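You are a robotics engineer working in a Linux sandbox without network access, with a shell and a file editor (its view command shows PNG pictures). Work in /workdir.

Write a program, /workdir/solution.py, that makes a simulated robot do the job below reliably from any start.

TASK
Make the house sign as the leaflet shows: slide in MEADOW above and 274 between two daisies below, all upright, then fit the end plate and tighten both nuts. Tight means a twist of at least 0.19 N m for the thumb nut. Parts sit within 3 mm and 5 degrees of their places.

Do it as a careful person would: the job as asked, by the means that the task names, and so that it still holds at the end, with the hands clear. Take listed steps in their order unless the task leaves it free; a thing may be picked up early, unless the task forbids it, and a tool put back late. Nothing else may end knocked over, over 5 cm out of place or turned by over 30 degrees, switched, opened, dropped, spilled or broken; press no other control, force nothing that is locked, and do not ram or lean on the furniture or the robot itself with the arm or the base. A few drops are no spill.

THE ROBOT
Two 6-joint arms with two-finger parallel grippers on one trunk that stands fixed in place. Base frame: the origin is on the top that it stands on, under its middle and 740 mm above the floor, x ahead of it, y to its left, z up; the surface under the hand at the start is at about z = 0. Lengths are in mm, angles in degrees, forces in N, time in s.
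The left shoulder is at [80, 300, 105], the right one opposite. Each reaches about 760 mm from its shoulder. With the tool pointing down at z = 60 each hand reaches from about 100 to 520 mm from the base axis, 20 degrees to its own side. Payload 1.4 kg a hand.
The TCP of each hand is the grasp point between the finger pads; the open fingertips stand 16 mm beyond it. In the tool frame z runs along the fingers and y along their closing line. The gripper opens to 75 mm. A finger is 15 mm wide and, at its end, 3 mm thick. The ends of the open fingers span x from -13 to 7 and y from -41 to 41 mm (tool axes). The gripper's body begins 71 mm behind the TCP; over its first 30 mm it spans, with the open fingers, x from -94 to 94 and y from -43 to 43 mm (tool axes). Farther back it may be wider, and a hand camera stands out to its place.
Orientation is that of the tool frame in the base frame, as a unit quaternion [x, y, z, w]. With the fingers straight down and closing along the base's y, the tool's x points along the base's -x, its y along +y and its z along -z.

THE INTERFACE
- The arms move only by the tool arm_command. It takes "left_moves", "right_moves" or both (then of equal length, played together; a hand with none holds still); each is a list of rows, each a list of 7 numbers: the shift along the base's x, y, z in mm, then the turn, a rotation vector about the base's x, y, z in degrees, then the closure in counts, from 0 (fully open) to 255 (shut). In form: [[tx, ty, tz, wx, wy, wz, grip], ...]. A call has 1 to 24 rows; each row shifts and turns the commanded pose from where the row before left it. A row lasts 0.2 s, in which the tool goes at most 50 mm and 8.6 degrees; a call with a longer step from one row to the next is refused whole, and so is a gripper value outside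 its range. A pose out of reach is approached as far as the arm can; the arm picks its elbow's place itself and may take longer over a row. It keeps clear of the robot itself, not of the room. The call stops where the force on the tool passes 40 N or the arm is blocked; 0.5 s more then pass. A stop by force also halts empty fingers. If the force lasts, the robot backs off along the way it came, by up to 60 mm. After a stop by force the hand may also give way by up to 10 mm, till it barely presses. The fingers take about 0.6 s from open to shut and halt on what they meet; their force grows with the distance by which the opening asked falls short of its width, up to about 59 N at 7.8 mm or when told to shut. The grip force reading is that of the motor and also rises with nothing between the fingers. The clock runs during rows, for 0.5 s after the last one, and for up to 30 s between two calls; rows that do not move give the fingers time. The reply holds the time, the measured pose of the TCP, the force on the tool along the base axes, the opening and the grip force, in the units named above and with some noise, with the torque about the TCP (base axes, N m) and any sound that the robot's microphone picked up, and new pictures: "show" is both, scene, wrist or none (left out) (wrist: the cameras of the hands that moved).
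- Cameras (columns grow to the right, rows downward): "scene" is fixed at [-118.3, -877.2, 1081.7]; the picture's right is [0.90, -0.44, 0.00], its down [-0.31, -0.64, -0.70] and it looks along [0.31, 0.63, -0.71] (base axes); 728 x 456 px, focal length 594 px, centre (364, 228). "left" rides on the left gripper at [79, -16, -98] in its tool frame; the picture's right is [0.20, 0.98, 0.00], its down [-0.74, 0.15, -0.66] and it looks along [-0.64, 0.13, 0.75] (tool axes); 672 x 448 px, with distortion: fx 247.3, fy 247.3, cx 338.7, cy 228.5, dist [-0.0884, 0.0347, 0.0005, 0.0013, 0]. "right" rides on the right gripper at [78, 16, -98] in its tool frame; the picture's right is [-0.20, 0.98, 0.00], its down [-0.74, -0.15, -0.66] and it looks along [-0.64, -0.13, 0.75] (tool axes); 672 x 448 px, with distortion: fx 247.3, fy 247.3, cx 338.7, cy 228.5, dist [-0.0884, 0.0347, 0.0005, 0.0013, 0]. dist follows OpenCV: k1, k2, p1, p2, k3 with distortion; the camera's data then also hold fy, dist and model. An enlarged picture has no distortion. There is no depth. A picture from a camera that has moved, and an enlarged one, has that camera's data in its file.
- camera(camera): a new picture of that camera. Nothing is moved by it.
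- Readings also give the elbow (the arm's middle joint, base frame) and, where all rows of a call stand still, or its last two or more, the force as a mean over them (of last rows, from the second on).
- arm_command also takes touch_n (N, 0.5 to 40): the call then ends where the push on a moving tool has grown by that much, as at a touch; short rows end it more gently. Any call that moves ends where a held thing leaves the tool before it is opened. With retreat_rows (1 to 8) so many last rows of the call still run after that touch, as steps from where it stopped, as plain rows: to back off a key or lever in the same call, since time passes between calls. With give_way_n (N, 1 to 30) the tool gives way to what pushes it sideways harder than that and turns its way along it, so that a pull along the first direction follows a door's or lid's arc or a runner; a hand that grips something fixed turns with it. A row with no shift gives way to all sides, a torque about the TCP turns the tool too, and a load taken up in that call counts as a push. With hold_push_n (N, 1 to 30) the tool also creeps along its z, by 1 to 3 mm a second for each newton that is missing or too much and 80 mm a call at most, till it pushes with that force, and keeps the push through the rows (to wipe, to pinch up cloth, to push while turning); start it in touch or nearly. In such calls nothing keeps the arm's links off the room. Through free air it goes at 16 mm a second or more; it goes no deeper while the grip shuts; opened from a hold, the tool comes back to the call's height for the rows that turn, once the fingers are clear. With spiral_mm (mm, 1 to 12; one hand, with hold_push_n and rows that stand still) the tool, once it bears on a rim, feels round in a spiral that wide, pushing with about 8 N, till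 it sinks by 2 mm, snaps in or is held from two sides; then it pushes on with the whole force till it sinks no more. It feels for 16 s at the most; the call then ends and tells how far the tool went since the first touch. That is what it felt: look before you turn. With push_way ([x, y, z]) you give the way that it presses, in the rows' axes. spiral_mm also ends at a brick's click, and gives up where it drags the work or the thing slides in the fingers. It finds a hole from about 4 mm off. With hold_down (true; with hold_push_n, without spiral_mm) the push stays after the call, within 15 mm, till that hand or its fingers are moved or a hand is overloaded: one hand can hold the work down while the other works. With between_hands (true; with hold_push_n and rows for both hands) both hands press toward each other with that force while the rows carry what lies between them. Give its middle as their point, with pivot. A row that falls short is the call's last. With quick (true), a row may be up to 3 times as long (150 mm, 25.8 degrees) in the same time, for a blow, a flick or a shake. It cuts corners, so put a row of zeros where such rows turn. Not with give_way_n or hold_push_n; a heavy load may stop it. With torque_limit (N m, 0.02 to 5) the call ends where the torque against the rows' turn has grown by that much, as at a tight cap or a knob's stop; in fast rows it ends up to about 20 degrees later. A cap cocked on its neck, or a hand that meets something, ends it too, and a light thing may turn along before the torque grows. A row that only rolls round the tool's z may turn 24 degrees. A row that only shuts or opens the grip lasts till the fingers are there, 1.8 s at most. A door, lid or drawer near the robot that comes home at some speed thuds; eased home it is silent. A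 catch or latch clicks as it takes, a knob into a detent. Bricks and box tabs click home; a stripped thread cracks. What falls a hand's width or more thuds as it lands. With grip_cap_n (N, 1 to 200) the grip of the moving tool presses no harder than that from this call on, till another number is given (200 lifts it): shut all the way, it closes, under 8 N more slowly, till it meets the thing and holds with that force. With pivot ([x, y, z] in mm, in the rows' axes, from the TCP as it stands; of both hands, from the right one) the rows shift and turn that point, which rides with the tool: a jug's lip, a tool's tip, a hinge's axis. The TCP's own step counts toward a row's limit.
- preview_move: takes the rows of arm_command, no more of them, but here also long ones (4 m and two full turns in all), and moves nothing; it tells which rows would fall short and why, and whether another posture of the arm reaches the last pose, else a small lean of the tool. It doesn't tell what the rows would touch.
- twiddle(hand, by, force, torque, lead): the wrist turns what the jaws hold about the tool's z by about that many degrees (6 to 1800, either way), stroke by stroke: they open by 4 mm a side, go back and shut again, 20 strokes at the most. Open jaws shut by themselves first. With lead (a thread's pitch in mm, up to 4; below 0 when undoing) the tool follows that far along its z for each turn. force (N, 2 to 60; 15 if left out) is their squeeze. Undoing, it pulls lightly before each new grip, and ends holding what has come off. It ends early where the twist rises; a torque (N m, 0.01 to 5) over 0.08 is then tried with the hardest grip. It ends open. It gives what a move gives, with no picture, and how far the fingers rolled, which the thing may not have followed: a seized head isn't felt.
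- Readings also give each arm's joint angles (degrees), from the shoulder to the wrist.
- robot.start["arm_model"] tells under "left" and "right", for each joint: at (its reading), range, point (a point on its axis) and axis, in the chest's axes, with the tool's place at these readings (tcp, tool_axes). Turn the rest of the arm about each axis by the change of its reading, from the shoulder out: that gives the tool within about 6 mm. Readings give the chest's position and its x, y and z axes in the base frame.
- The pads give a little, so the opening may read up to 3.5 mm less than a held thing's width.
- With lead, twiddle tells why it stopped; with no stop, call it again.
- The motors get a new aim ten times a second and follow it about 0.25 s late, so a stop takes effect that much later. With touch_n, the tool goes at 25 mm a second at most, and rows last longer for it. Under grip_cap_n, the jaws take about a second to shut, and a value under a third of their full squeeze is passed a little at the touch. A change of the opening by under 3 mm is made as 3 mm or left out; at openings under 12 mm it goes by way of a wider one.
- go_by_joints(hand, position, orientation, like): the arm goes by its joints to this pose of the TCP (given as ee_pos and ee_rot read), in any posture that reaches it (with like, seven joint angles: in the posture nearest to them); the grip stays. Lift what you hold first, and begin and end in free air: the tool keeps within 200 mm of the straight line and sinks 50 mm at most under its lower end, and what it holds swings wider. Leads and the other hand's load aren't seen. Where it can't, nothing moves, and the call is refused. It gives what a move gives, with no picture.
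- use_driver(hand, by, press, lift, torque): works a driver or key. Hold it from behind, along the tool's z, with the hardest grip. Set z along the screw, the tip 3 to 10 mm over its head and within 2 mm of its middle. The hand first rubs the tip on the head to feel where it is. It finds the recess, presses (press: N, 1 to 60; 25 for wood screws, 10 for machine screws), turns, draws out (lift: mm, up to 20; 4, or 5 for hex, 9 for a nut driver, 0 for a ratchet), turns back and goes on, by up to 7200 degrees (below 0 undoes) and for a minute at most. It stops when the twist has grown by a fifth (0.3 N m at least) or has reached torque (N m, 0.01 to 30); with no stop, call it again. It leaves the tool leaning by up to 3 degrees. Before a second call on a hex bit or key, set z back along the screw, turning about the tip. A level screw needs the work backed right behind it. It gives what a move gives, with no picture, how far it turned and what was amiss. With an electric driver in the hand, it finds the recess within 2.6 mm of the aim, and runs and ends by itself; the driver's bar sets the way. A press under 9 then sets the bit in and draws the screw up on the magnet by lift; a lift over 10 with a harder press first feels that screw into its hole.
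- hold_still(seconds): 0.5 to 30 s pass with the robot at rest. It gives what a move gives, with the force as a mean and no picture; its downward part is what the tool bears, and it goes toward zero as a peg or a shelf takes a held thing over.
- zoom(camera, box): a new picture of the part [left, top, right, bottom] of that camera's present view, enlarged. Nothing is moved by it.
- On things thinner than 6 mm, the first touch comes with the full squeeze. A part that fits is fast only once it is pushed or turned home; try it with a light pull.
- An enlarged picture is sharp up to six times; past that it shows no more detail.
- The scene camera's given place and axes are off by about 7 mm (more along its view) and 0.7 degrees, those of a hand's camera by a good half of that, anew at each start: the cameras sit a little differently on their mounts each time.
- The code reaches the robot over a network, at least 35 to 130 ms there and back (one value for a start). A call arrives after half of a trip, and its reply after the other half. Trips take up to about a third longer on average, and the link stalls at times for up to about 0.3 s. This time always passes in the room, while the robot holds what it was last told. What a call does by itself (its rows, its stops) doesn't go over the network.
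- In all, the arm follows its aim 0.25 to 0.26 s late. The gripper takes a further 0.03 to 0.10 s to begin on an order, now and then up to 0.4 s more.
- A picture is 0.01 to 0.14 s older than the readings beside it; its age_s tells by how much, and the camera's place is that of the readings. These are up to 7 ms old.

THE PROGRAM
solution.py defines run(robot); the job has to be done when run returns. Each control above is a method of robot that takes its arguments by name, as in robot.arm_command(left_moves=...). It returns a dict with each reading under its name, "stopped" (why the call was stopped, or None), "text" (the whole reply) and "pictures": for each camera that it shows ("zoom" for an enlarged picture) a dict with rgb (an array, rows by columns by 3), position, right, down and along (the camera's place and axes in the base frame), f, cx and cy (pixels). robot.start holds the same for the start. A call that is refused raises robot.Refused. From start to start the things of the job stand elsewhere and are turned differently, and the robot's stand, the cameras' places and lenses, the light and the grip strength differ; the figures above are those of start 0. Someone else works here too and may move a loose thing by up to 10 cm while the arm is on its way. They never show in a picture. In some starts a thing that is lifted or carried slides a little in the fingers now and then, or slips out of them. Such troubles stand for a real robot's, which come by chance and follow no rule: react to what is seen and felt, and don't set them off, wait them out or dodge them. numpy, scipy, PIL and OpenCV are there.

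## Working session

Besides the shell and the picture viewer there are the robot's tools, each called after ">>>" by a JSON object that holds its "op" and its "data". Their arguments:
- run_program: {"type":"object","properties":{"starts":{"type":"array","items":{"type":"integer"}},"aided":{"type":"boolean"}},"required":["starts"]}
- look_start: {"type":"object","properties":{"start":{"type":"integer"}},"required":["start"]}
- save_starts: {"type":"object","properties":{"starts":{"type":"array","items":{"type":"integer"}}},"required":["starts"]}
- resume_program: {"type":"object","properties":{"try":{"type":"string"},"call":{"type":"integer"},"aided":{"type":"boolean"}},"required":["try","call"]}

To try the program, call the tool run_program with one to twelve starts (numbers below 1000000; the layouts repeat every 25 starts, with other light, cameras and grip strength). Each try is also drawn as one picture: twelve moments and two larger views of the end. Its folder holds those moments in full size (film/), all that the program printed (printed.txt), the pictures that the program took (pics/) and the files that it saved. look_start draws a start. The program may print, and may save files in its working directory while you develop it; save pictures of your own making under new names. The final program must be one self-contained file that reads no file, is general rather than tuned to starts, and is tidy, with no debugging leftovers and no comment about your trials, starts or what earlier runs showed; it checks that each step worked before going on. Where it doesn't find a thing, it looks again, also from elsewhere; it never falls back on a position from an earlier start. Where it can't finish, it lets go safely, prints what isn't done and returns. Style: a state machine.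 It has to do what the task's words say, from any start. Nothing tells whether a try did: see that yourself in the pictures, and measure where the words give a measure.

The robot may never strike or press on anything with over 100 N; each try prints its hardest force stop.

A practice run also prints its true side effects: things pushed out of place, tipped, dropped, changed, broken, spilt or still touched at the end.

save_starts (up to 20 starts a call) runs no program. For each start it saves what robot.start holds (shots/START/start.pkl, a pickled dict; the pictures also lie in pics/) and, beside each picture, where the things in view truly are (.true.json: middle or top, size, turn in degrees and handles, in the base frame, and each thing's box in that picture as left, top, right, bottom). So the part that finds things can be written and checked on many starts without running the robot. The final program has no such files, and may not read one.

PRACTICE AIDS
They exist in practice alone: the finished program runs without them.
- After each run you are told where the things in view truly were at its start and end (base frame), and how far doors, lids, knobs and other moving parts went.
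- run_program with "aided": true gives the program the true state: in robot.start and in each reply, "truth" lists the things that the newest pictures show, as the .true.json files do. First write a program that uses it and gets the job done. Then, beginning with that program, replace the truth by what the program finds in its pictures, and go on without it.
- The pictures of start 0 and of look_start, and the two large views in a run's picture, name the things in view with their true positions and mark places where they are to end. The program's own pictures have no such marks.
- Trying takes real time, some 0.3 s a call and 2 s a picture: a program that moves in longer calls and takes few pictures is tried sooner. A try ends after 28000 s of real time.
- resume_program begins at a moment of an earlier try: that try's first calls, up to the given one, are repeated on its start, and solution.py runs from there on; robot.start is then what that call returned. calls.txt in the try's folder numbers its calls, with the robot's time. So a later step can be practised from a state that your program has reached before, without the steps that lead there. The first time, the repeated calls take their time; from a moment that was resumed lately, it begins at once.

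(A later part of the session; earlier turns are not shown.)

View /workdir/tmp/a.png

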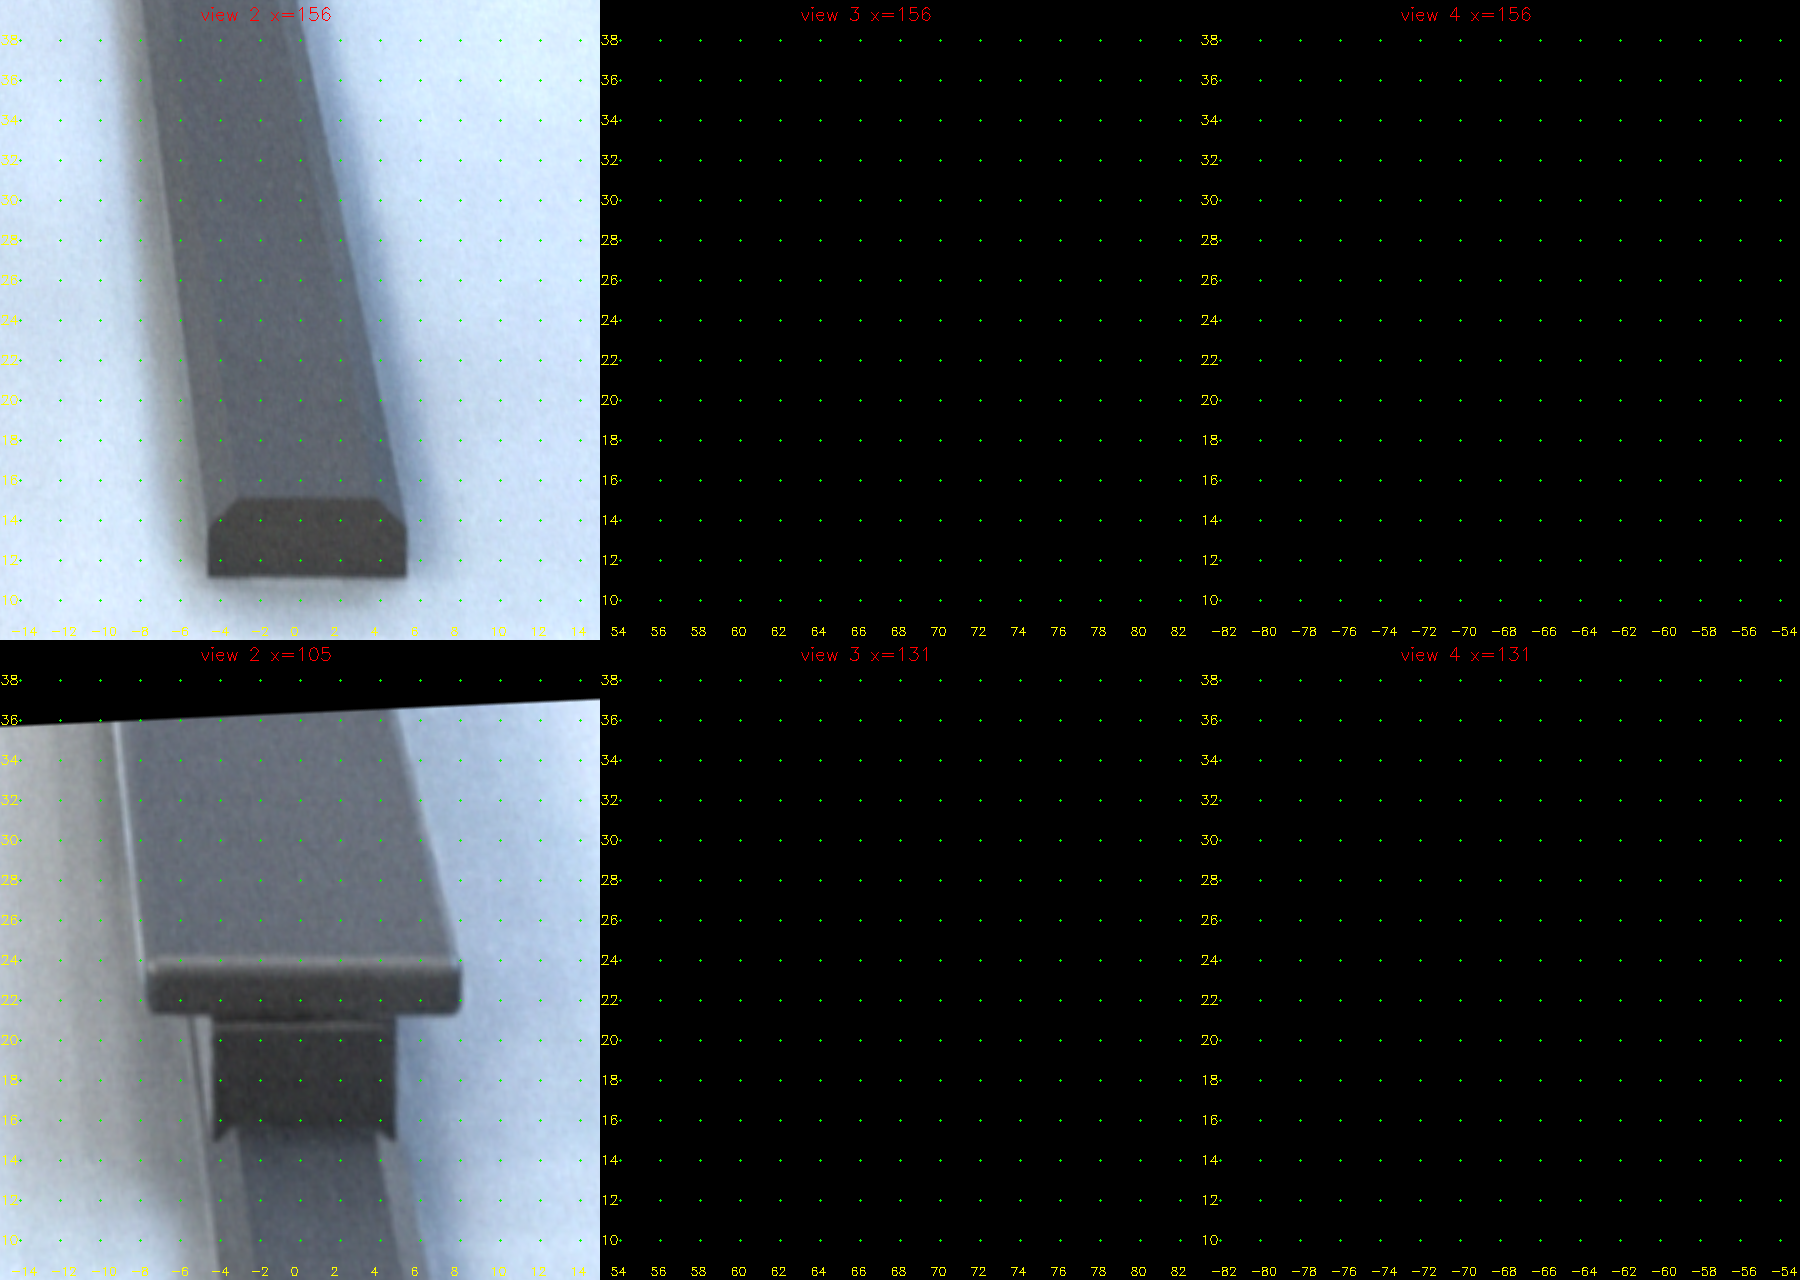

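```bash
cd /workdir && ls -la . src dev && wc -l src/*.py
```

```text
.:
total 60
drwxr-xr-x  9 agent agent  4096 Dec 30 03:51 .
drwxr-xr-x 22 root  root   4096 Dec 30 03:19 ..
-rw-r--r--  1 agent agent   340 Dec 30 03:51 build.py
drwxr-xr-x  3 agent agent  4096 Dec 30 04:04 dev
drwxr-xr-x  2 agent agent  4096 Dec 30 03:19 pics
drwxr-xr-x 17 agent agent  4096 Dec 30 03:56 runs
drwxr-xr-x 27 agent agent  4096 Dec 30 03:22 shots
-rw-r--r--  1 agent agent 14725 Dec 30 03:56 solution.py
drwxr-xr-x  2 agent agent  4096 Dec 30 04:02 src
drwxr-xr-x  3 agent agent  4096 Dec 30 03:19 start0
drwxr-xr-x  2 agent agent  4096 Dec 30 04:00 tmp

dev:
total 160
drwxr-xr-x 3 agent agent  4096 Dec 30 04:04 .
drwxr-xr-x 9 agent agent  4096 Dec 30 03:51 ..
drwxr-xr-x 2 agent agent  4096 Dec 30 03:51 __pycache__
-rw-r--r-- 1 agent agent  3358 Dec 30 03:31 base.py
-rw-r--r-- 1 agent agent  1238 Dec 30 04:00 dv.py
-rw-r--r-- 1 agent agent  3017 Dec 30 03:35 fm.py
-rw-r--r-- 1 agent agent  1786 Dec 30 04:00 g1.py
-rw-r--r-- 1 agent agent  1262 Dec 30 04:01 g2.py
-rw-r--r-- 1 agent agent  2437 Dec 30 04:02 g3.py
-rw-r--r-- 1 agent agent  1469 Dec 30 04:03 g4.py
-rw-r--r-- 1 agent agent  1422 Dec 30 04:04 g5.py
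-rw-r--r-- 1 agent agent  2763 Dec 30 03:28 geo1.py
-rw-r--r-- 1 agent agent  1926 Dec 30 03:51 harness.py
-rw-r--r-- 1 agent agent  2027 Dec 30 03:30 kin.py
-rw-r--r-- 1 agent agent  1356 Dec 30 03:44 lay.py
-rw-r--r-- 1 agent agent   568 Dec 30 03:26 mont.py
-rw-r--r-- 1 agent agent 44356 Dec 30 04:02 sol.py
-rw-r--r-- 1 agent agent  1410 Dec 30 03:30 t1.py
-rw-r--r-- 1 agent agent   897 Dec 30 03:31 t2.py
-rw-r--r-- 1 agent agent   568 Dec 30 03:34 t3.py
-rw-r--r-- 1 agent agent  1882 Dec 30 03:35 t4.py
-rw-r--r-- 1 agent agent  2240 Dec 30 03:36 t5.py
-rw-r--r-- 1 agent agent  1048 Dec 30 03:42 t6.py
-rw-r--r-- 1 agent agent  4198 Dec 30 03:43 t7.py
-rw-r--r-- 1 agent agent  4805 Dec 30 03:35 vis.py
-rw-r--r-- 1 agent agent  1301 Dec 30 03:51 x1.py
-rw-r--r-- 1 agent agent  1305 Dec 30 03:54 x2.py
-rw-r--r-- 1 agent agent  1071 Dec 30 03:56 x3.py

src:
total 60
drwxr-xr-x 2 agent agent  4096 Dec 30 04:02 .
drwxr-xr-x 9 agent agent  4096 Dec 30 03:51 ..
-rw-r--r-- 1 agent agent  2363 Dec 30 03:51 a_math.py
-rw-r--r-- 1 agent agent 11289 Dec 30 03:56 b_arm.py
-rw-r--r-- 1 agent agent  6127 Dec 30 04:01 c_shapes.py
-rw-r--r-- 1 agent agent  6599 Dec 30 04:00 d_view.py
-rw-r--r-- 1 agent agent 11879 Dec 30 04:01 e_find.py
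-rw-r--r-- 1 agent agent  6099 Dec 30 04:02 f_world.py
   94 src/a_math.py
  223 src/b_arm.py
  124 src/c_shapes.py
  122 src/d_view.py
  225 src/e_find.py
  131 src/f_world.py
  919 total
```

```bash
cd /workdir && cat src/a_math.py src/b_arm.py
```

```text
"""Assemble the house sign: MEADOW above, daisy-2-7-4-daisy below, end plate, two thumb nuts.

Lengths are in mm and angles in degrees; poses are 4x4 matrices. A thing's own frame has its origin
in the middle of its underside and z upward. The job runs as a state machine (class Job).
"""
import itertools

import cv2
import numpy as np
from scipy.spatial.transform import Rotation

X, Y, Z = np.eye(3)


class Setback(Exception):
    """A step did not work; the state machine recovers and tries again."""


# ---------------------------------------------------------------- poses

def turn(axis, degrees):
    """Rotation about the x (0), y (1) or z (2) axis; takes arrays of angles."""
    angle = np.radians(degrees)
    T = np.tile(np.eye(4), np.shape(angle) + (1, 1))
    i, j = (axis + 1) % 3, (axis + 2) % 3
    T[..., i, i] = T[..., j, j] = np.cos(angle)
    T[..., j, i] = np.sin(angle)
    T[..., i, j] = -np.sin(angle)
    return T


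def shift(x=0.0, y=0.0, z=0.0):
    offset = np.stack(np.broadcast_arrays(x, y, z), -1)
    T = np.tile(np.eye(4), offset.shape[:-1] + (1, 1))
    T[..., :3, 3] = offset
    return T


def pose(R, position):
    T = np.eye(4)
    T[:3, :3], T[:3, 3] = R, position
    return T


def flat(x, y, yaw, z=0.0):
    return shift(x, y, z) @ turn(2, yaw)


def inv(T):
    return np.linalg.inv(T)


def apply(T, points):
    """Transform points (n, 3) by a pose or by a stack of poses."""
    points = np.asarray(points, float)
    origin = T[..., :3, 3] if T.ndim == 2 else T[..., None, :3, 3]
    return points @ np.swapaxes(T[..., :3, :3], -1, -2) + origin


def twist(x):
    return pose(Rotation.from_rotvec(x[3:], degrees=True).as_matrix(), x[:3])


def untwist(T):
    return np.r_[T[:3, 3], Rotation.from_matrix(T[:3, :3]).as_rotvec(degrees=True)]


def yaw_of(T):
    return np.degrees(np.arctan2(T[..., 1, 0], T[..., 0, 0]))


def tilt_of(T):
    return np.degrees(np.arccos(np.clip(T[..., 2, 2], -1, 1)))


def levelled(T):
    return flat(T[0, 3], T[1, 3], yaw_of(T), T[2, 3])


def wrap(degrees, period=360):
    return (degrees + period / 2) % period - period / 2


def length(v):
    return np.linalg.norm(v, axis=-1)


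def apart(A, B):
    """Distance in plan between two poses."""
    return length(A[..., :2, 3] - B[..., :2, 3])


def grid(*axes):
    return np.array(list(itertools.product(*axes)), float)


# ---------------------------------------------------------------- arms

# Joints: azimuth, shoulder, elbow, wrist pitch, wrist yaw, roll.
JOINT_AXES = (2, 1, 1, 1, 0, 2)
JOINT_OFFSETS = ((20, 0, 0), (0, 0, 264), (-60, 0, 245), (0, 0, 74.1), (0, 0, 0))
TCP_OFFSET = np.array([44, 0, 166.2])
JOINT_LOW = np.array([-125, -80, 26, -86, -80, -116.0])
JOINT_HIGH = np.array([125, 112, 172, 86.5, 80, 116.0])
JOINT_MIDDLE = np.array([0, 25, 80, 70, 0, 0.0])
LINK_MASSES = ((1, (0, 0, 132), 1.4), (2, (-55, 0, 125), 1.0), (3, (0, 0, 50), 0.45),
               (4, (0, 0, 10), 0.4), (5, (10, 0, 70), 0.8))
FRICTION = np.array([0.17, 0.35, 0.42, 0.27, 0.2, 0.2])
OPEN, TIP = 75.0, 16.0


class Arm:
    """One arm: its kinematics, what is learnt about its errors, and its moves.

    Joint vectors q are always as the motors read them. `error` holds, for each joint, a zero
    offset, a gain and a flex under gravity, and then a small twist of the tool.
    """

    ERROR_MEAN = np.r_[[0] * 6, [0] * 6, 0, 0, 0, 1.0, 0.3, 0.3, [0] * 6]
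    ERROR_SPREAD = np.r_[1.5, 2, 2.5, 2.5, 2, 2, 0.5, 1.5, 1, 1.5, 1.5, 0.3,
                         0.01, 0.3, 0.5, 1, 1, 0.5, 1.5, 1.5, 1.5, 0.3, 0.3, 0.3]

    def __init__(self, robot, name):
        self.robot, self.name = robot, name
        model = robot.start["arm_model"][name]
        self.side = 1 if name == "left" else -1
        self.axis_sign = np.sign(model["axis"][0][2])
        self.base = np.round(np.add(robot.start["chest position"], [*model["point"][0][:2], 0]))
        self.error = self.ERROR_MEAN.copy()
        self.mount = nominal_mount(self.side)
        self.drag = np.c_[np.zeros(6), FRICTION, np.zeros((6, 2))]
        self.drag_cov = np.tile(np.diag([0.35, 0.09, 0.08, 0.02]) ** 2, (6, 1, 1))
        self.closure = 0
        self.read(robot.start)
        self.command, self.in_step = self.chain(self.q)[-1], False

    # -- kinematics

    def chain(self, q):
        """Poses of the six links and of the TCP."""
        links = [shift(*self.base) @ turn(2, q[..., 0])]
        for j, offset in enumerate(JOINT_OFFSETS, 1):
            links.append(links[-1] @ shift(*offset) @ turn(JOINT_AXES[j], q[..., j]))
        return links + [links[-1] @ shift(*TCP_OFFSET)]

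    def angles(self, T):
        """Joint angles of the ideal arm for TCP poses; NaN where they are out of reach."""
        wrist = T[..., :3, 3] - T[..., :3, :3] @ TCP_OFFSET - self.base
        azimuth = np.degrees(np.arctan2(wrist[..., 1], wrist[..., 0]))
        local = turn(2, -azimuth) @ T
        yaw = -np.degrees(np.arcsin(np.clip(local[..., 1, 2], -1, 1)))
        pitch = np.arctan2(local[..., 0, 2], local[..., 2, 2])
        out = length(wrist[..., :2]) - JOINT_OFFSETS[0][0] - JOINT_OFFSETS[3][2] * np.sin(pitch)
        up = wrist[..., 2] - JOINT_OFFSETS[3][2] * np.cos(pitch)
        upper, fore = length(np.array(JOINT_OFFSETS[1:3]))
        cosine = (out ** 2 + up ** 2 - upper ** 2 - fore ** 2) / (2 * upper * fore)
        bend = np.arccos(np.where(np.abs(cosine) <= 1, cosine, np.nan))
        shoulder = np.degrees(np.arctan2(out, up) - np.arctan2(fore * np.sin(bend), upper + fore * cosine))
        elbow = np.degrees(bend + np.arctan2(-JOINT_OFFSETS[2][0], JOINT_OFFSETS[2][2]))
        pitch = np.degrees(pitch)
        roll = yaw_of(turn(0, -yaw) @ turn(1, -pitch) @ local)
        return np.stack([azimuth, shoulder, elbow, wrap(pitch - shoulder - elbow), yaw, roll], -1)

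    def gravity(self, q):
        """Torque of gravity on each joint, N m."""
        links, torque = self.chain(q), np.zeros(np.shape(q))
        for link, centre, mass in LINK_MASSES:
            point = links[link][..., :3, :3] @ centre + links[link][..., :3, 3]
            for j in range(1, link + 1):
                axis, lever = links[j][..., :3, JOINT_AXES[j]], point - links[j][..., :3, 3]
                torque[..., j] += (axis[..., 1] * lever[..., 0] - axis[..., 0] * lever[..., 1]) * mass * 9.81e-3
        return torque

    def error_terms(self, q):
        return np.stack([np.ones(np.shape(q)), np.radians(q - JOINT_MIDDLE), self.gravity(q)], -2)

    def deviation(self, q):
        return (self.error_terms(q) * self.error[:18].reshape(3, 6)).sum(-2)

    def tool(self, q=None):
        """True pose of the TCP."""
        q = self.q if q is None else q
        return self.chain(q + self.deviation(q))[-1] @ twist(self.error[18:])

    def solve(self, T):
        """Joint readings at which the TCP truly has the pose T; NaN beyond the joints' limits."""
        ideal = self.angles(T @ inv(twist(self.error[18:])))
        q = ideal - self.deviation(ideal - self.deviation(ideal))
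        return np.where(((q >= JOINT_LOW) & (q <= JOINT_HIGH)).all(-1, keepdims=True), q, np.nan)

    # -- readings

    def read(self, reply):
        """Take the joint angles from a reply, refined by the finer reading of the TCP's place."""
        r, s = reply[self.name + "_joint angles"], self.axis_sign
        q = np.array([s * r[0], r[1], r[3], r[4], s * (r[5] - 90), s * r[6]])
        places = self.chain(q + np.r_[np.zeros((1, 6)), 0.01 * np.eye(6)])[-1][:, :3, 3]
        J = (places[1:] - places[0]).T / 0.01
        self.q = q + J.T @ np.linalg.solve(J @ J.T + 3 * np.eye(3), reply[self.name + "_ee_pos"] - places[0])
        self.gap = reply[self.name + "_finger_gap"]
        self.reply = reply

    # -- joint friction: how far the command has to lead a joint

    def drag_terms(self, q, heading):
        torque = self.gravity(q)
        return np.stack([np.ones(np.shape(q)), heading, torque, heading * np.abs(torque)], -1)

    def lead(self, q, heading):
        return (self.drag_terms(q, heading) * self.drag).sum(-1)

    def learn_drag(self, before, heading):
        """Kalman update from a free move that began at `before` and ended along `heading`."""
        travel = self.q - before
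        terms, lag = self.drag_terms(self.q, heading), self.angles(self.command) - self.q
        self.drag_cov[:, 0, 0] += 0.025 ** 2 + (0.0012 * length(travel)) ** 2
        self.drag_cov[:, 1, 1] += 0.008 ** 2
        for j in np.flatnonzero(np.abs(heading) == 1):
            surprise = lag[j] - terms[j] @ self.drag[j]
            if travel[j] * heading[j] > 0.04 or surprise * heading[j] > 0:
                spread = self.drag_cov[j] @ terms[j]
                gain = spread / (terms[j] @ spread + 0.14 ** 2)
                self.drag[j] += gain * np.clip(surprise, -0.6, 0.6)
                self.drag_cov[j] -= np.outer(gain, spread)

    # -- moves

    def rows(self, aims):
        """Rows that lead the commanded pose through joint aims, and the pose each one ends in."""
        rows, ends, T = [], [], self.command
        for a, b in zip([self.angles(T), *aims], aims):
            step = untwist(inv(self.chain(a)[-1]) @ self.chain(b)[-1])
            count = int(max(length(step[:3]) / 46, length(step[3:]) / 8.1)) + 1
            for goal in self.chain(np.linspace(a, b, count + 1)[1:])[-1]:
                move = np.round(goal[:3, 3] - T[:3, 3], 1)
                spin = np.round(Rotation.from_matrix(goal[:3, :3] @ T[:3, :3].T).as_rotvec(degrees=True), 1)
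                T = pose(Rotation.from_rotvec(spin, degrees=True).as_matrix() @ T[:3, :3], T[:3, 3] + move)
                rows.append([*move.tolist(), *spin.tolist(), self.closure])
                ends.append(T)
        return rows, ends

    def call(self, rows, **options):
        self.read(self.robot.arm_command(**{self.name + "_moves": rows}, **options))
        if self.reply["stopped"] or "short" in self.reply["text"]:
            self.lose_step()
            raise Setback(f"the {self.name} arm stopped: {self.reply['stopped'] or 'a move fell short'}")

    def lose_step(self):
        """The commanded pose is no longer known exactly."""
        self.command, self.in_step = self.chain(self.q + self.lead(self.q, np.zeros(6)))[-1], False

    def regain_step(self):
        """In free air, set the commanded pose anew where it is."""
        if not self.in_step:
            position = np.round(self.command[:3, 3], 1)
            orientation = np.round(Rotation.from_matrix(self.command[:3, :3]).as_quat(), 4)
            self.read(self.robot.go_by_joints(hand=self.name, position=position.tolist(),
                                              orientation=orientation.tolist()))
            self.command, self.in_step = pose(Rotation.from_quat(orientation).as_matrix(), position), True

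    def follow(self, path, free=True):
        """Move through joint readings, leading each joint by its friction."""
        before = self.q
        steps = np.diff([before, *path], axis=0)
        headings = np.clip(steps * len(path) / 0.15, -1, 1)
        aims = np.clip(path + self.lead(path, headings), JOINT_LOW - 1, JOINT_HIGH + 1)
        rows, ends = self.rows(aims)
        for first in range(0, len(rows), 24):
            self.call(rows[first:first + 24])
            self.command = ends[first:first + 24][-1]
        if free and self.in_step:
            self.learn_drag(before, headings[-1] * (np.abs(headings[len(path) // 2:].mean(0)) == 1))

    def sweep(self, goal):
        """Joint-space path to a posture, slowing toward its end."""
        trial = self.chain(np.linspace(self.q, goal, 21))[-1]
        turns = Rotation.from_matrix(np.swapaxes(trial[:-1, :3, :3], 1, 2) @ trial[1:, :3, :3]).magnitude()
        count = int(max(length(np.diff(trial[:, :3, 3], axis=0)).max() / 42, np.degrees(turns.max()) / 7.5) * 20) + 1
        shares = np.r_[1:count, count - 0.4, count - 0.12, count] / count
        return self.q + shares[:, None] * (goal - self.q)

    def straight(self, goal, pace=12.0):
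        """Joint readings along a straight line of the TCP, at most `pace` mm a row."""
        start = self.tool()
        way = untwist(inv(start) @ goal)
        count = max(int(max(length(way[:3]) / pace, length(way[3:]) / 5)) + 1, 3)
        path = self.solve(np.array([start @ twist(way * share) for share in np.arange(1, count + 1) / count]))
        if np.isnan(path[-1]).any():
            raise Setback(f"a pose is beyond the {self.name} arm's reach")
        return path[~np.isnan(path[:, 0])]

    def miss(self, goal):
        """How far the TCP is from a pose: shift along the base's axes and angle."""
        T = self.tool()
        return T[:3, 3] - goal[:3, 3], length(untwist(inv(goal) @ T)[3:])

    def settle(self, goal, within=0.7, tries=5):
        """Go straight to a pose in free air, correcting until the readings agree."""
        for _ in range(tries):
            offset, angle = self.miss(goal)
            if length(offset) < within and angle < 0.5 * within:
                break
            self.follow(self.straight(goal))

    def set_gap(self, gap, **options):
        self.closure = int(round(np.clip(255 * (1 - gap / OPEN), 0, 255)))
        self.call([[0, 0, 0, 0, 0, 0, self.closure]], **options)


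def nominal_mount(side):
    """Pose of a hand camera (x right, y down, z along the view) in its tool frame."""
    return shift(78.7, -16.4 * side, -97.8) @ turn(2, 90 - 11.7 * side) @ turn(0, -41.03)


def upright(yaw, lean=0.0):
    """Tool pointing down, its camera toward -x at yaw 0, the fingers leaning away from the camera."""
    return turn(2, yaw) @ turn(1, 180 - np.asarray(lean))
```

```bash
cd /workdir && cat src/c_shapes.py src/d_view.py
```

```text
# ---------------------------------------------------------------- shapes

TILE_LENGTH, TILE_THICK, BAND_Y, WAVE_Y = 55.0, 8.0, 21.7, -19.5
FLOOR, RAIL_TOP, LIP_TOP, STUD_TOP = 12.0, 16.0, 23.8, 36.0
CHANNEL_END, CHANNEL_Y = 105.0, 33.5
STUD_X, STUD_Y = 131.0, 68.0
PLATE_THICK, NUT_RADIUS, NUT_HEIGHT = 6.0, 12.3, 13.0


def segment(a, b, outward, step=4.0):
    """Edge samples as rows of point, tangent and outward direction."""
    a, b = np.array(a, float), np.array(b, float)
    count = max(2, int(length(b - a) / step))
    points = a + (np.arange(count)[:, None] + 0.5) / count * (b - a)
    return np.c_[points, np.tile(np.r_[(b - a) / length(b - a), outward], (count, 1))]


def rectangle(x0, x1, y0, y1, z, step=4.0):
    return np.vstack([segment((x, y0 + 1, z), (x, y1 - 1, z), out, step) for x, out in ((x0, -X), (x1, X))]
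                     + [segment((x0 + 1, y, z), (x1 - 1, y, z), out, step) for y, out in ((y0, -Y), (y1, Y))])


def circle(x, y, z, radius, count):
    spokes = turn(2, np.arange(count) * 360 / count)
    return np.c_[(x, y, z) + radius * spokes[:, :3, 0], spokes[:, :3, 1], spokes[:, :3, 0]]


def box(x0, x1, y0, y1, z0, z1):
    return [(x0, min(y0, y1), z0), (x1, max(y0, y1), z1)]


def corners(extent):
    return grid(*np.transpose(extent))


def hidden(eye, points, boxes):
    """Which points are hidden from the eye by one of the boxes."""
    ray = (eye - points)[:, None] + 1e-9
    a, b = (boxes[:, 0] + 0.15 - points[:, None]) / ray, (boxes[:, 1] - 0.15 - points[:, None]) / ray
    enter, leave = np.minimum(a, b).max(2), np.maximum(a, b).min(2)
    return ((leave > np.maximum(enter, 0)) & (enter < 1)).any(1)


class Shape:
    """Solid boxes, upper edges, and lower edges that show only from their own side."""

    def __init__(self, boxes, upper, lower=(), rounded=False):
        self.boxes, self.rounded = np.array(boxes, float), rounded
        self.upper, self.lower = np.vstack(upper), np.vstack([np.empty((0, 9)), *lower])
        self.half = self.boxes[:, 1, :2].max(0)

    def edges(self, eye):
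        """Edge samples that can be seen from a point of the shape's frame."""
        sight = eye - self.lower[:, :3]
        found = np.vstack([self.upper, self.lower[(sight * self.lower[:, 6:]).sum(1) > 0.08 * length(sight)]])
        return found if self.rounded else found[~hidden(eye, found[:, :3], self.boxes)]

    def outline(self, eye):
        """The visible edges that have the bare table beyond them."""
        found = self.edges(eye)
        beyond = found[:, :3] + found[:, 6:]
        ground = eye + (beyond - eye) * (eye[2] / (eye[2] - beyond[:, 2]))[:, None]
        return found[~hidden(eye, ground, self.boxes)]


def tile_shape(width):
    x, y = width / 2, TILE_LENGTH / 2
    band = segment((1 - x, BAND_Y, TILE_THICK), (x - 1, BAND_Y, TILE_THICK), Y, 2)
    return Shape([box(-x, x, -y, y, 0, TILE_THICK)], [rectangle(-x, x, -y, y, TILE_THICK, 1.5), band])


def plate_shape():
    holes = [circle(0, y, PLATE_THICK, 4, 12) for y in (-STUD_Y, STUD_Y)]
    return Shape([box(-25, 25, -78, 78, 0, PLATE_THICK), box(-7, 7, -21, 21, 0, 20)],
                 [rectangle(-25, 25, -78, 78, PLATE_THICK, 2.5), *holes], [rectangle(-25, 25, -78, 78, 0, 2.5)])


def nut_shape():
    r = NUT_RADIUS
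    return Shape([box(-r, r, -r, r, 0, NUT_HEIGHT)],
                 [circle(0, 0, NUT_HEIGHT, r, 60), circle(0, 0, NUT_HEIGHT, 3, 20)], [circle(0, 0, 0, r, 40)], True)


def frame_shape():
    end = CHANNEL_END
    boxes = [box(-160, 160, -80, 80, 0, FLOOR), box(-156, -106, -78, 78, 0, 24), box(-138, -124, -21, 21, 0, 38)]
    upper = [rectangle(-160, 160, -80, 80, FLOOR), rectangle(-156, -106, -78, 78, 24)]
    lower = [rectangle(-160, 160, -80, 80, 0, 5)]
    for middle, lip, rail in ((0, (-8, 8), (-5, 5)), (STUD_Y, (59, 75), (62, 75)), (-STUD_Y, (-75, -59), (-75, -62))):
        boxes += [box(-106, end, *lip, 0, LIP_TOP), box(end, 156, rail[0] + 1, rail[1] - 1, 0, RAIL_TOP)]
        if middle:
            boxes += [box(127, 135, middle - 4, middle + 4, 0, STUD_TOP), box(-138, -124, middle - 7, middle + 7, 0, 29)]
        upper.append(rectangle(-106, end, *lip, LIP_TOP, 3))
        lower.append(rectangle(end, 156, *rail, FLOOR, 2.5))
    return Shape(boxes, upper, lower)


def finger_hull(side, gap):
    """Corners of one finger in the tool frame."""
    sections = ((TIP, -3, 6.5, 3), (0, -13, 7, 5.5), (-20, -28, 7, 12), (-40, -42, 8, 20), (-60, -60, 10, 27))
    return np.array([(x, side * (gap / 2 + y), z) for z, back, front, thick in sections
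                     for x in (back, front) for y in (0, thick)], float)


# Painted strokes on each tile: a width, then the points of a line.
GLYPHS = {
    "M": ((1.8, -10, 16, -10, -13), (3.5, -8, 15, -0.5, -11), (1.8, -0.5, -11, 8, 16), (3.5, 9.5, 15, 9.5, -12)),
    "E": ((4.5, -5.5, 14, -5.5, -11), (2, -11, 15.5, 9, 15.5, 9, 11), (2, -5, 2, 6, 2), (2, -11, -12.5, 10, -12.5, 10, -7)),
    "A": ((2, -12, -13, -9, -13, 0, 16), (4.5, 0.5, 14, 9, -11.5), (2, -6, -3, 5, -3)),
    "D": ((4.5, -6.5, 14, -6.5, -11), (2, -11, 15.5, 3, 15.5), (4, 4, 14, 9, 9, 10.5, 1, 9, -7, 4, -11), (2, -11, -12.5, 3, -12.5)),
    "O": ((4, -7.5, 12, -10.5, 5, -10.5, -2, -7.5, -9), (4, 7.5, 12, 10.5, 5, 10.5, -2, 7.5, -9),
          (2, -7, 13, -3, 15.7, 3, 15.7, 7, 13), (2, -7, -10, -3, -12.7, 3, -12.7, 7, -10)),
    "W": ((3.5, -11, 15, -5, -12), (1.8, -5, -13, 0, 11), (3.5, 0.5, 10, 5.5, -12), (1.8, 5.5, -13, 11.5, 16)),
    "2": ((2, -6.5, 11, -4, 15.5, 2, 15.5), (3.7, 3, 14, 5.3, 10, 3.5, 3, -5.5, -10), (3.5, -6, -12, 7, -12)),
    "7": ((3.5, -6, 14.5, 7, 14.5), (3.2, 7.3, 13, -2.5, -12)),
    "4": ((4.5, 3.5, 14, 3.5, -11), (2, 2, 16, -8.5, -4), (3, -8, -4.5, 8, -4.5)),
    "5": ((3, -5, 14.5, 6, 14.5), (2, -6, 15, -6, 3), (3.7, -2, 3.3, 3, 2.5, 6, -2, 6, -7, 3.5, -11), (2, 3, -12, -1, -13, -7, -11.5)),
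    "daisy": ((25, 0, 1.7, 0, 1.7),),
}
WIDTHS = {label: 35.0 if label in "MEADOW" else 42.0 for label in GLYPHS}
SHAPES = {"frame": frame_shape(), "plate": plate_shape(), "nut": nut_shape(),
          **{label: tile_shape(width) for label, width in WIDTHS.items()}}


# ---------------------------------------------------------------- pictures

WARMTH = np.array([0, 1, 0], np.float32)
BRIGHTNESS = np.array([1, 0, 0], np.float32)


class View:
    """One picture with its camera. `colour` holds log brightness, warmth (red over blue) and greenness."""

    def __init__(self, picture, eye):
        rgb = np.asarray(picture["rgb"], np.float32)
        self.focal = np.array([picture["f"], picture.get("fy", picture["f"])])
        self.centre = np.array([picture["cx"], picture["cy"]]) - 0.5
        self.distortion = np.array(picture.get("dist", [0] * 5), float)
        self.size = np.array(rgb.shape[1::-1])
        self.eye = eye
        log = np.log(rgb + 12)
        self.colour = np.dstack([log.mean(2), log[..., 0] - log[..., 2], log[..., 1] - log[..., ::2].mean(2)])
        self.plain = rgb / (1.7 * rgb.mean())
        self.free = np.ones(rgb.shape[:2], np.uint8)

    @property
    def camera(self):
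        return self.eye.camera()

    def pixels(self, points):
        """Pixels of points given in the camera's frame."""
        depth = np.maximum(points[..., 2], 1e-3)
        x, y = points[..., 0] / depth, points[..., 1] / depth
        r = np.minimum(x * x + y * y, 4)
        k1, k2, p1, p2, k3 = self.distortion
        gain = 1 + r * (k1 + r * (k2 + r * k3))
        return np.stack([x * gain + 2 * p1 * x * y + p2 * (r + 2 * x * x),
                         y * gain + p1 * (r + 2 * y * y) + 2 * p2 * x * y], -1) * self.focal + self.centre

    @staticmethod
    def sample(image, uv, method=cv2.INTER_LINEAR):
        places = np.clip(uv, -10, 4000).astype(np.float32).reshape(uv.shape[0], -1, 2)
        return cv2.remap(image, places, None, method).reshape(uv.shape[:-1] + image.shape[2:])

    def shows(self, uv):
        return self.sample(self.free, uv, cv2.INTER_NEAREST) > 0

    def hide(self, points):
        """Mask the hull of points given in the camera's frame."""
        points = points[points[:, 2] > 5]
        if len(points) > 2:
            hull = cv2.convexHull(np.clip(self.pixels(points), -9000, 9000).astype(np.int32))
            cv2.fillConvexPoly(self.free, hull, 0)

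    def plan(self, in_camera, xs, ys):
        """Colours on a grid in the plane z = 0 of a frame (rows along x), and where they are seen."""
        points = in_camera[:3, 3] + xs[:, None, None] * in_camera[:3, 0] + ys[None, :, None] * in_camera[:3, 1]
        uv = self.pixels(points)
        coarse = self.focal[0] * (xs[1] - xs[0]) / max(np.median(length(points)), 50)
        image = cv2.GaussianBlur(self.colour, (0, 0), 0.4 * coarse) if coarse > 1.3 else self.colour
        return self.sample(image, uv), self.shows(uv) & (points[..., 2] > 10)

    def edge_normals(self, in_camera, edges):
        points = apply(in_camera, edges[:, :3])
        uv = self.pixels(points)
        along, outward = (self.pixels(points + 0.2 * edges[:, k:k + 3] @ in_camera[:3, :3].T) - uv for k in (3, 6))
        normals = along[:, ::-1] * (-1, 1) / (length(along)[:, None] + 1e-9)
        return uv, normals * np.where((outward * normals).sum(1) < 0, -1, 1)[:, None]

    def nearest_edges(self, uv, normals, reach, rising):
        """Offset and strength of the likeliest edge along each normal.

        `rising` names the colour that grows outward; with None any contrast counts."""
        steps = np.arange(-reach - 1.5, reach + 1.6, 0.5)
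        across = np.array([-1.5, 0, 1.5])[:, None] * (normals[:, ::-1] * (-1, 1))[:, None, None]
        places = (uv[:, None] + steps[:, None] * normals[:, None])[:, :, None] + across
        profile = self.sample(self.plain if rising is None else self.colour, places).mean(2)
        slope = profile[:, 3:] - profile[:, :-3]
        slope = length(slope) if rising is None else slope @ rising
        seen = self.shows(places[:, :, 1])
        seen, steps = seen[:, 5:] & seen[:, :-5], steps[2:-3] + 0.25
        before, here, after = slope[:, :-2], slope[:, 1:-1], slope[:, 2:]
        merit = np.sqrt(np.maximum(here, 0)) * np.exp(-(steps / reach) ** 2) * ((here >= after) & (here > before) & seen)
        at = np.arange(len(uv)), merit.argmax(1)
        vertex = 0.25 * (after[at] - before[at]) / np.maximum(2 * here[at] - before[at] - after[at], 1e-6)
        found = merit[at] > 0
        return np.where(found, steps[at[1]] + vertex, 0), np.where(found, here[at], 0)

    def fit(self, expected, stages, spread, start=None):
        """Pose of a shape in the camera's frame, from its edges.

        Each stage is (edges seen from a point, reach in pixels, rising colour); `spread` tells how far
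        the pose may differ from the expected one along and about each of its own axes."""
        T, prior = expected if start is None else start, np.diag(1 / np.square(spread, dtype=float))
        for edges_from, reach, rising in stages:
            edges = edges_from(inv(T)[:3, 3])
            uv, normals = self.edge_normals(T, edges) if len(edges) else (np.zeros((1, 2)) - 9, None)
            seen = self.shows(uv[:, None])[:, 0]
            if seen.sum() < 15:
                return Fit(T)
            edges, uv, normals = edges[seen], uv[seen], normals[seen]
            offsets, strength = self.nearest_edges(uv, normals, reach, rising)
            goals = uv + offsets[:, None] * normals
            for scale in np.maximum(reach / np.array([1, 2, 4, 4]), 0.5):
                points = apply(T, edges[:, :3])
                uv = self.pixels(points)
                errors = ((goals - uv) * normals).sum(1)
                slopes = np.stack([((self.pixels(points + 0.1 * T[:3, k]) - uv) * normals).sum(1) * 10
                                   for k in range(3)], 1)
                J = np.c_[slopes, np.radians(np.cross(edges[:, :3], slopes))]
                weights = np.clip((strength - 0.02) / 0.08, 0, 1) / (2 * scale * (1 + (errors / scale) ** 2)) ** 2
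                information = J.T @ (J * weights[:, None])
                pull = J.T @ (weights * errors) - prior @ untwist(inv(expected) @ T)
                T = T @ twist(np.linalg.solve(information + prior, pull))
        good = (np.abs(errors) < 1 + 0.2 * self.focal[0] / T[2, 3]) & (strength > 0.04)
        return Fit(T, information, good.mean(), good.sum(), (edges, errors, good))


class Fit:
    """A measured pose in a camera's frame, with the share and number of edge samples that bear it out."""

    def __init__(self, in_camera, information=None, share=0.0, count=0, detail=None):
        self.in_camera, self.information, self.share, self.count = in_camera, information, share, count
        self.detail = detail
```

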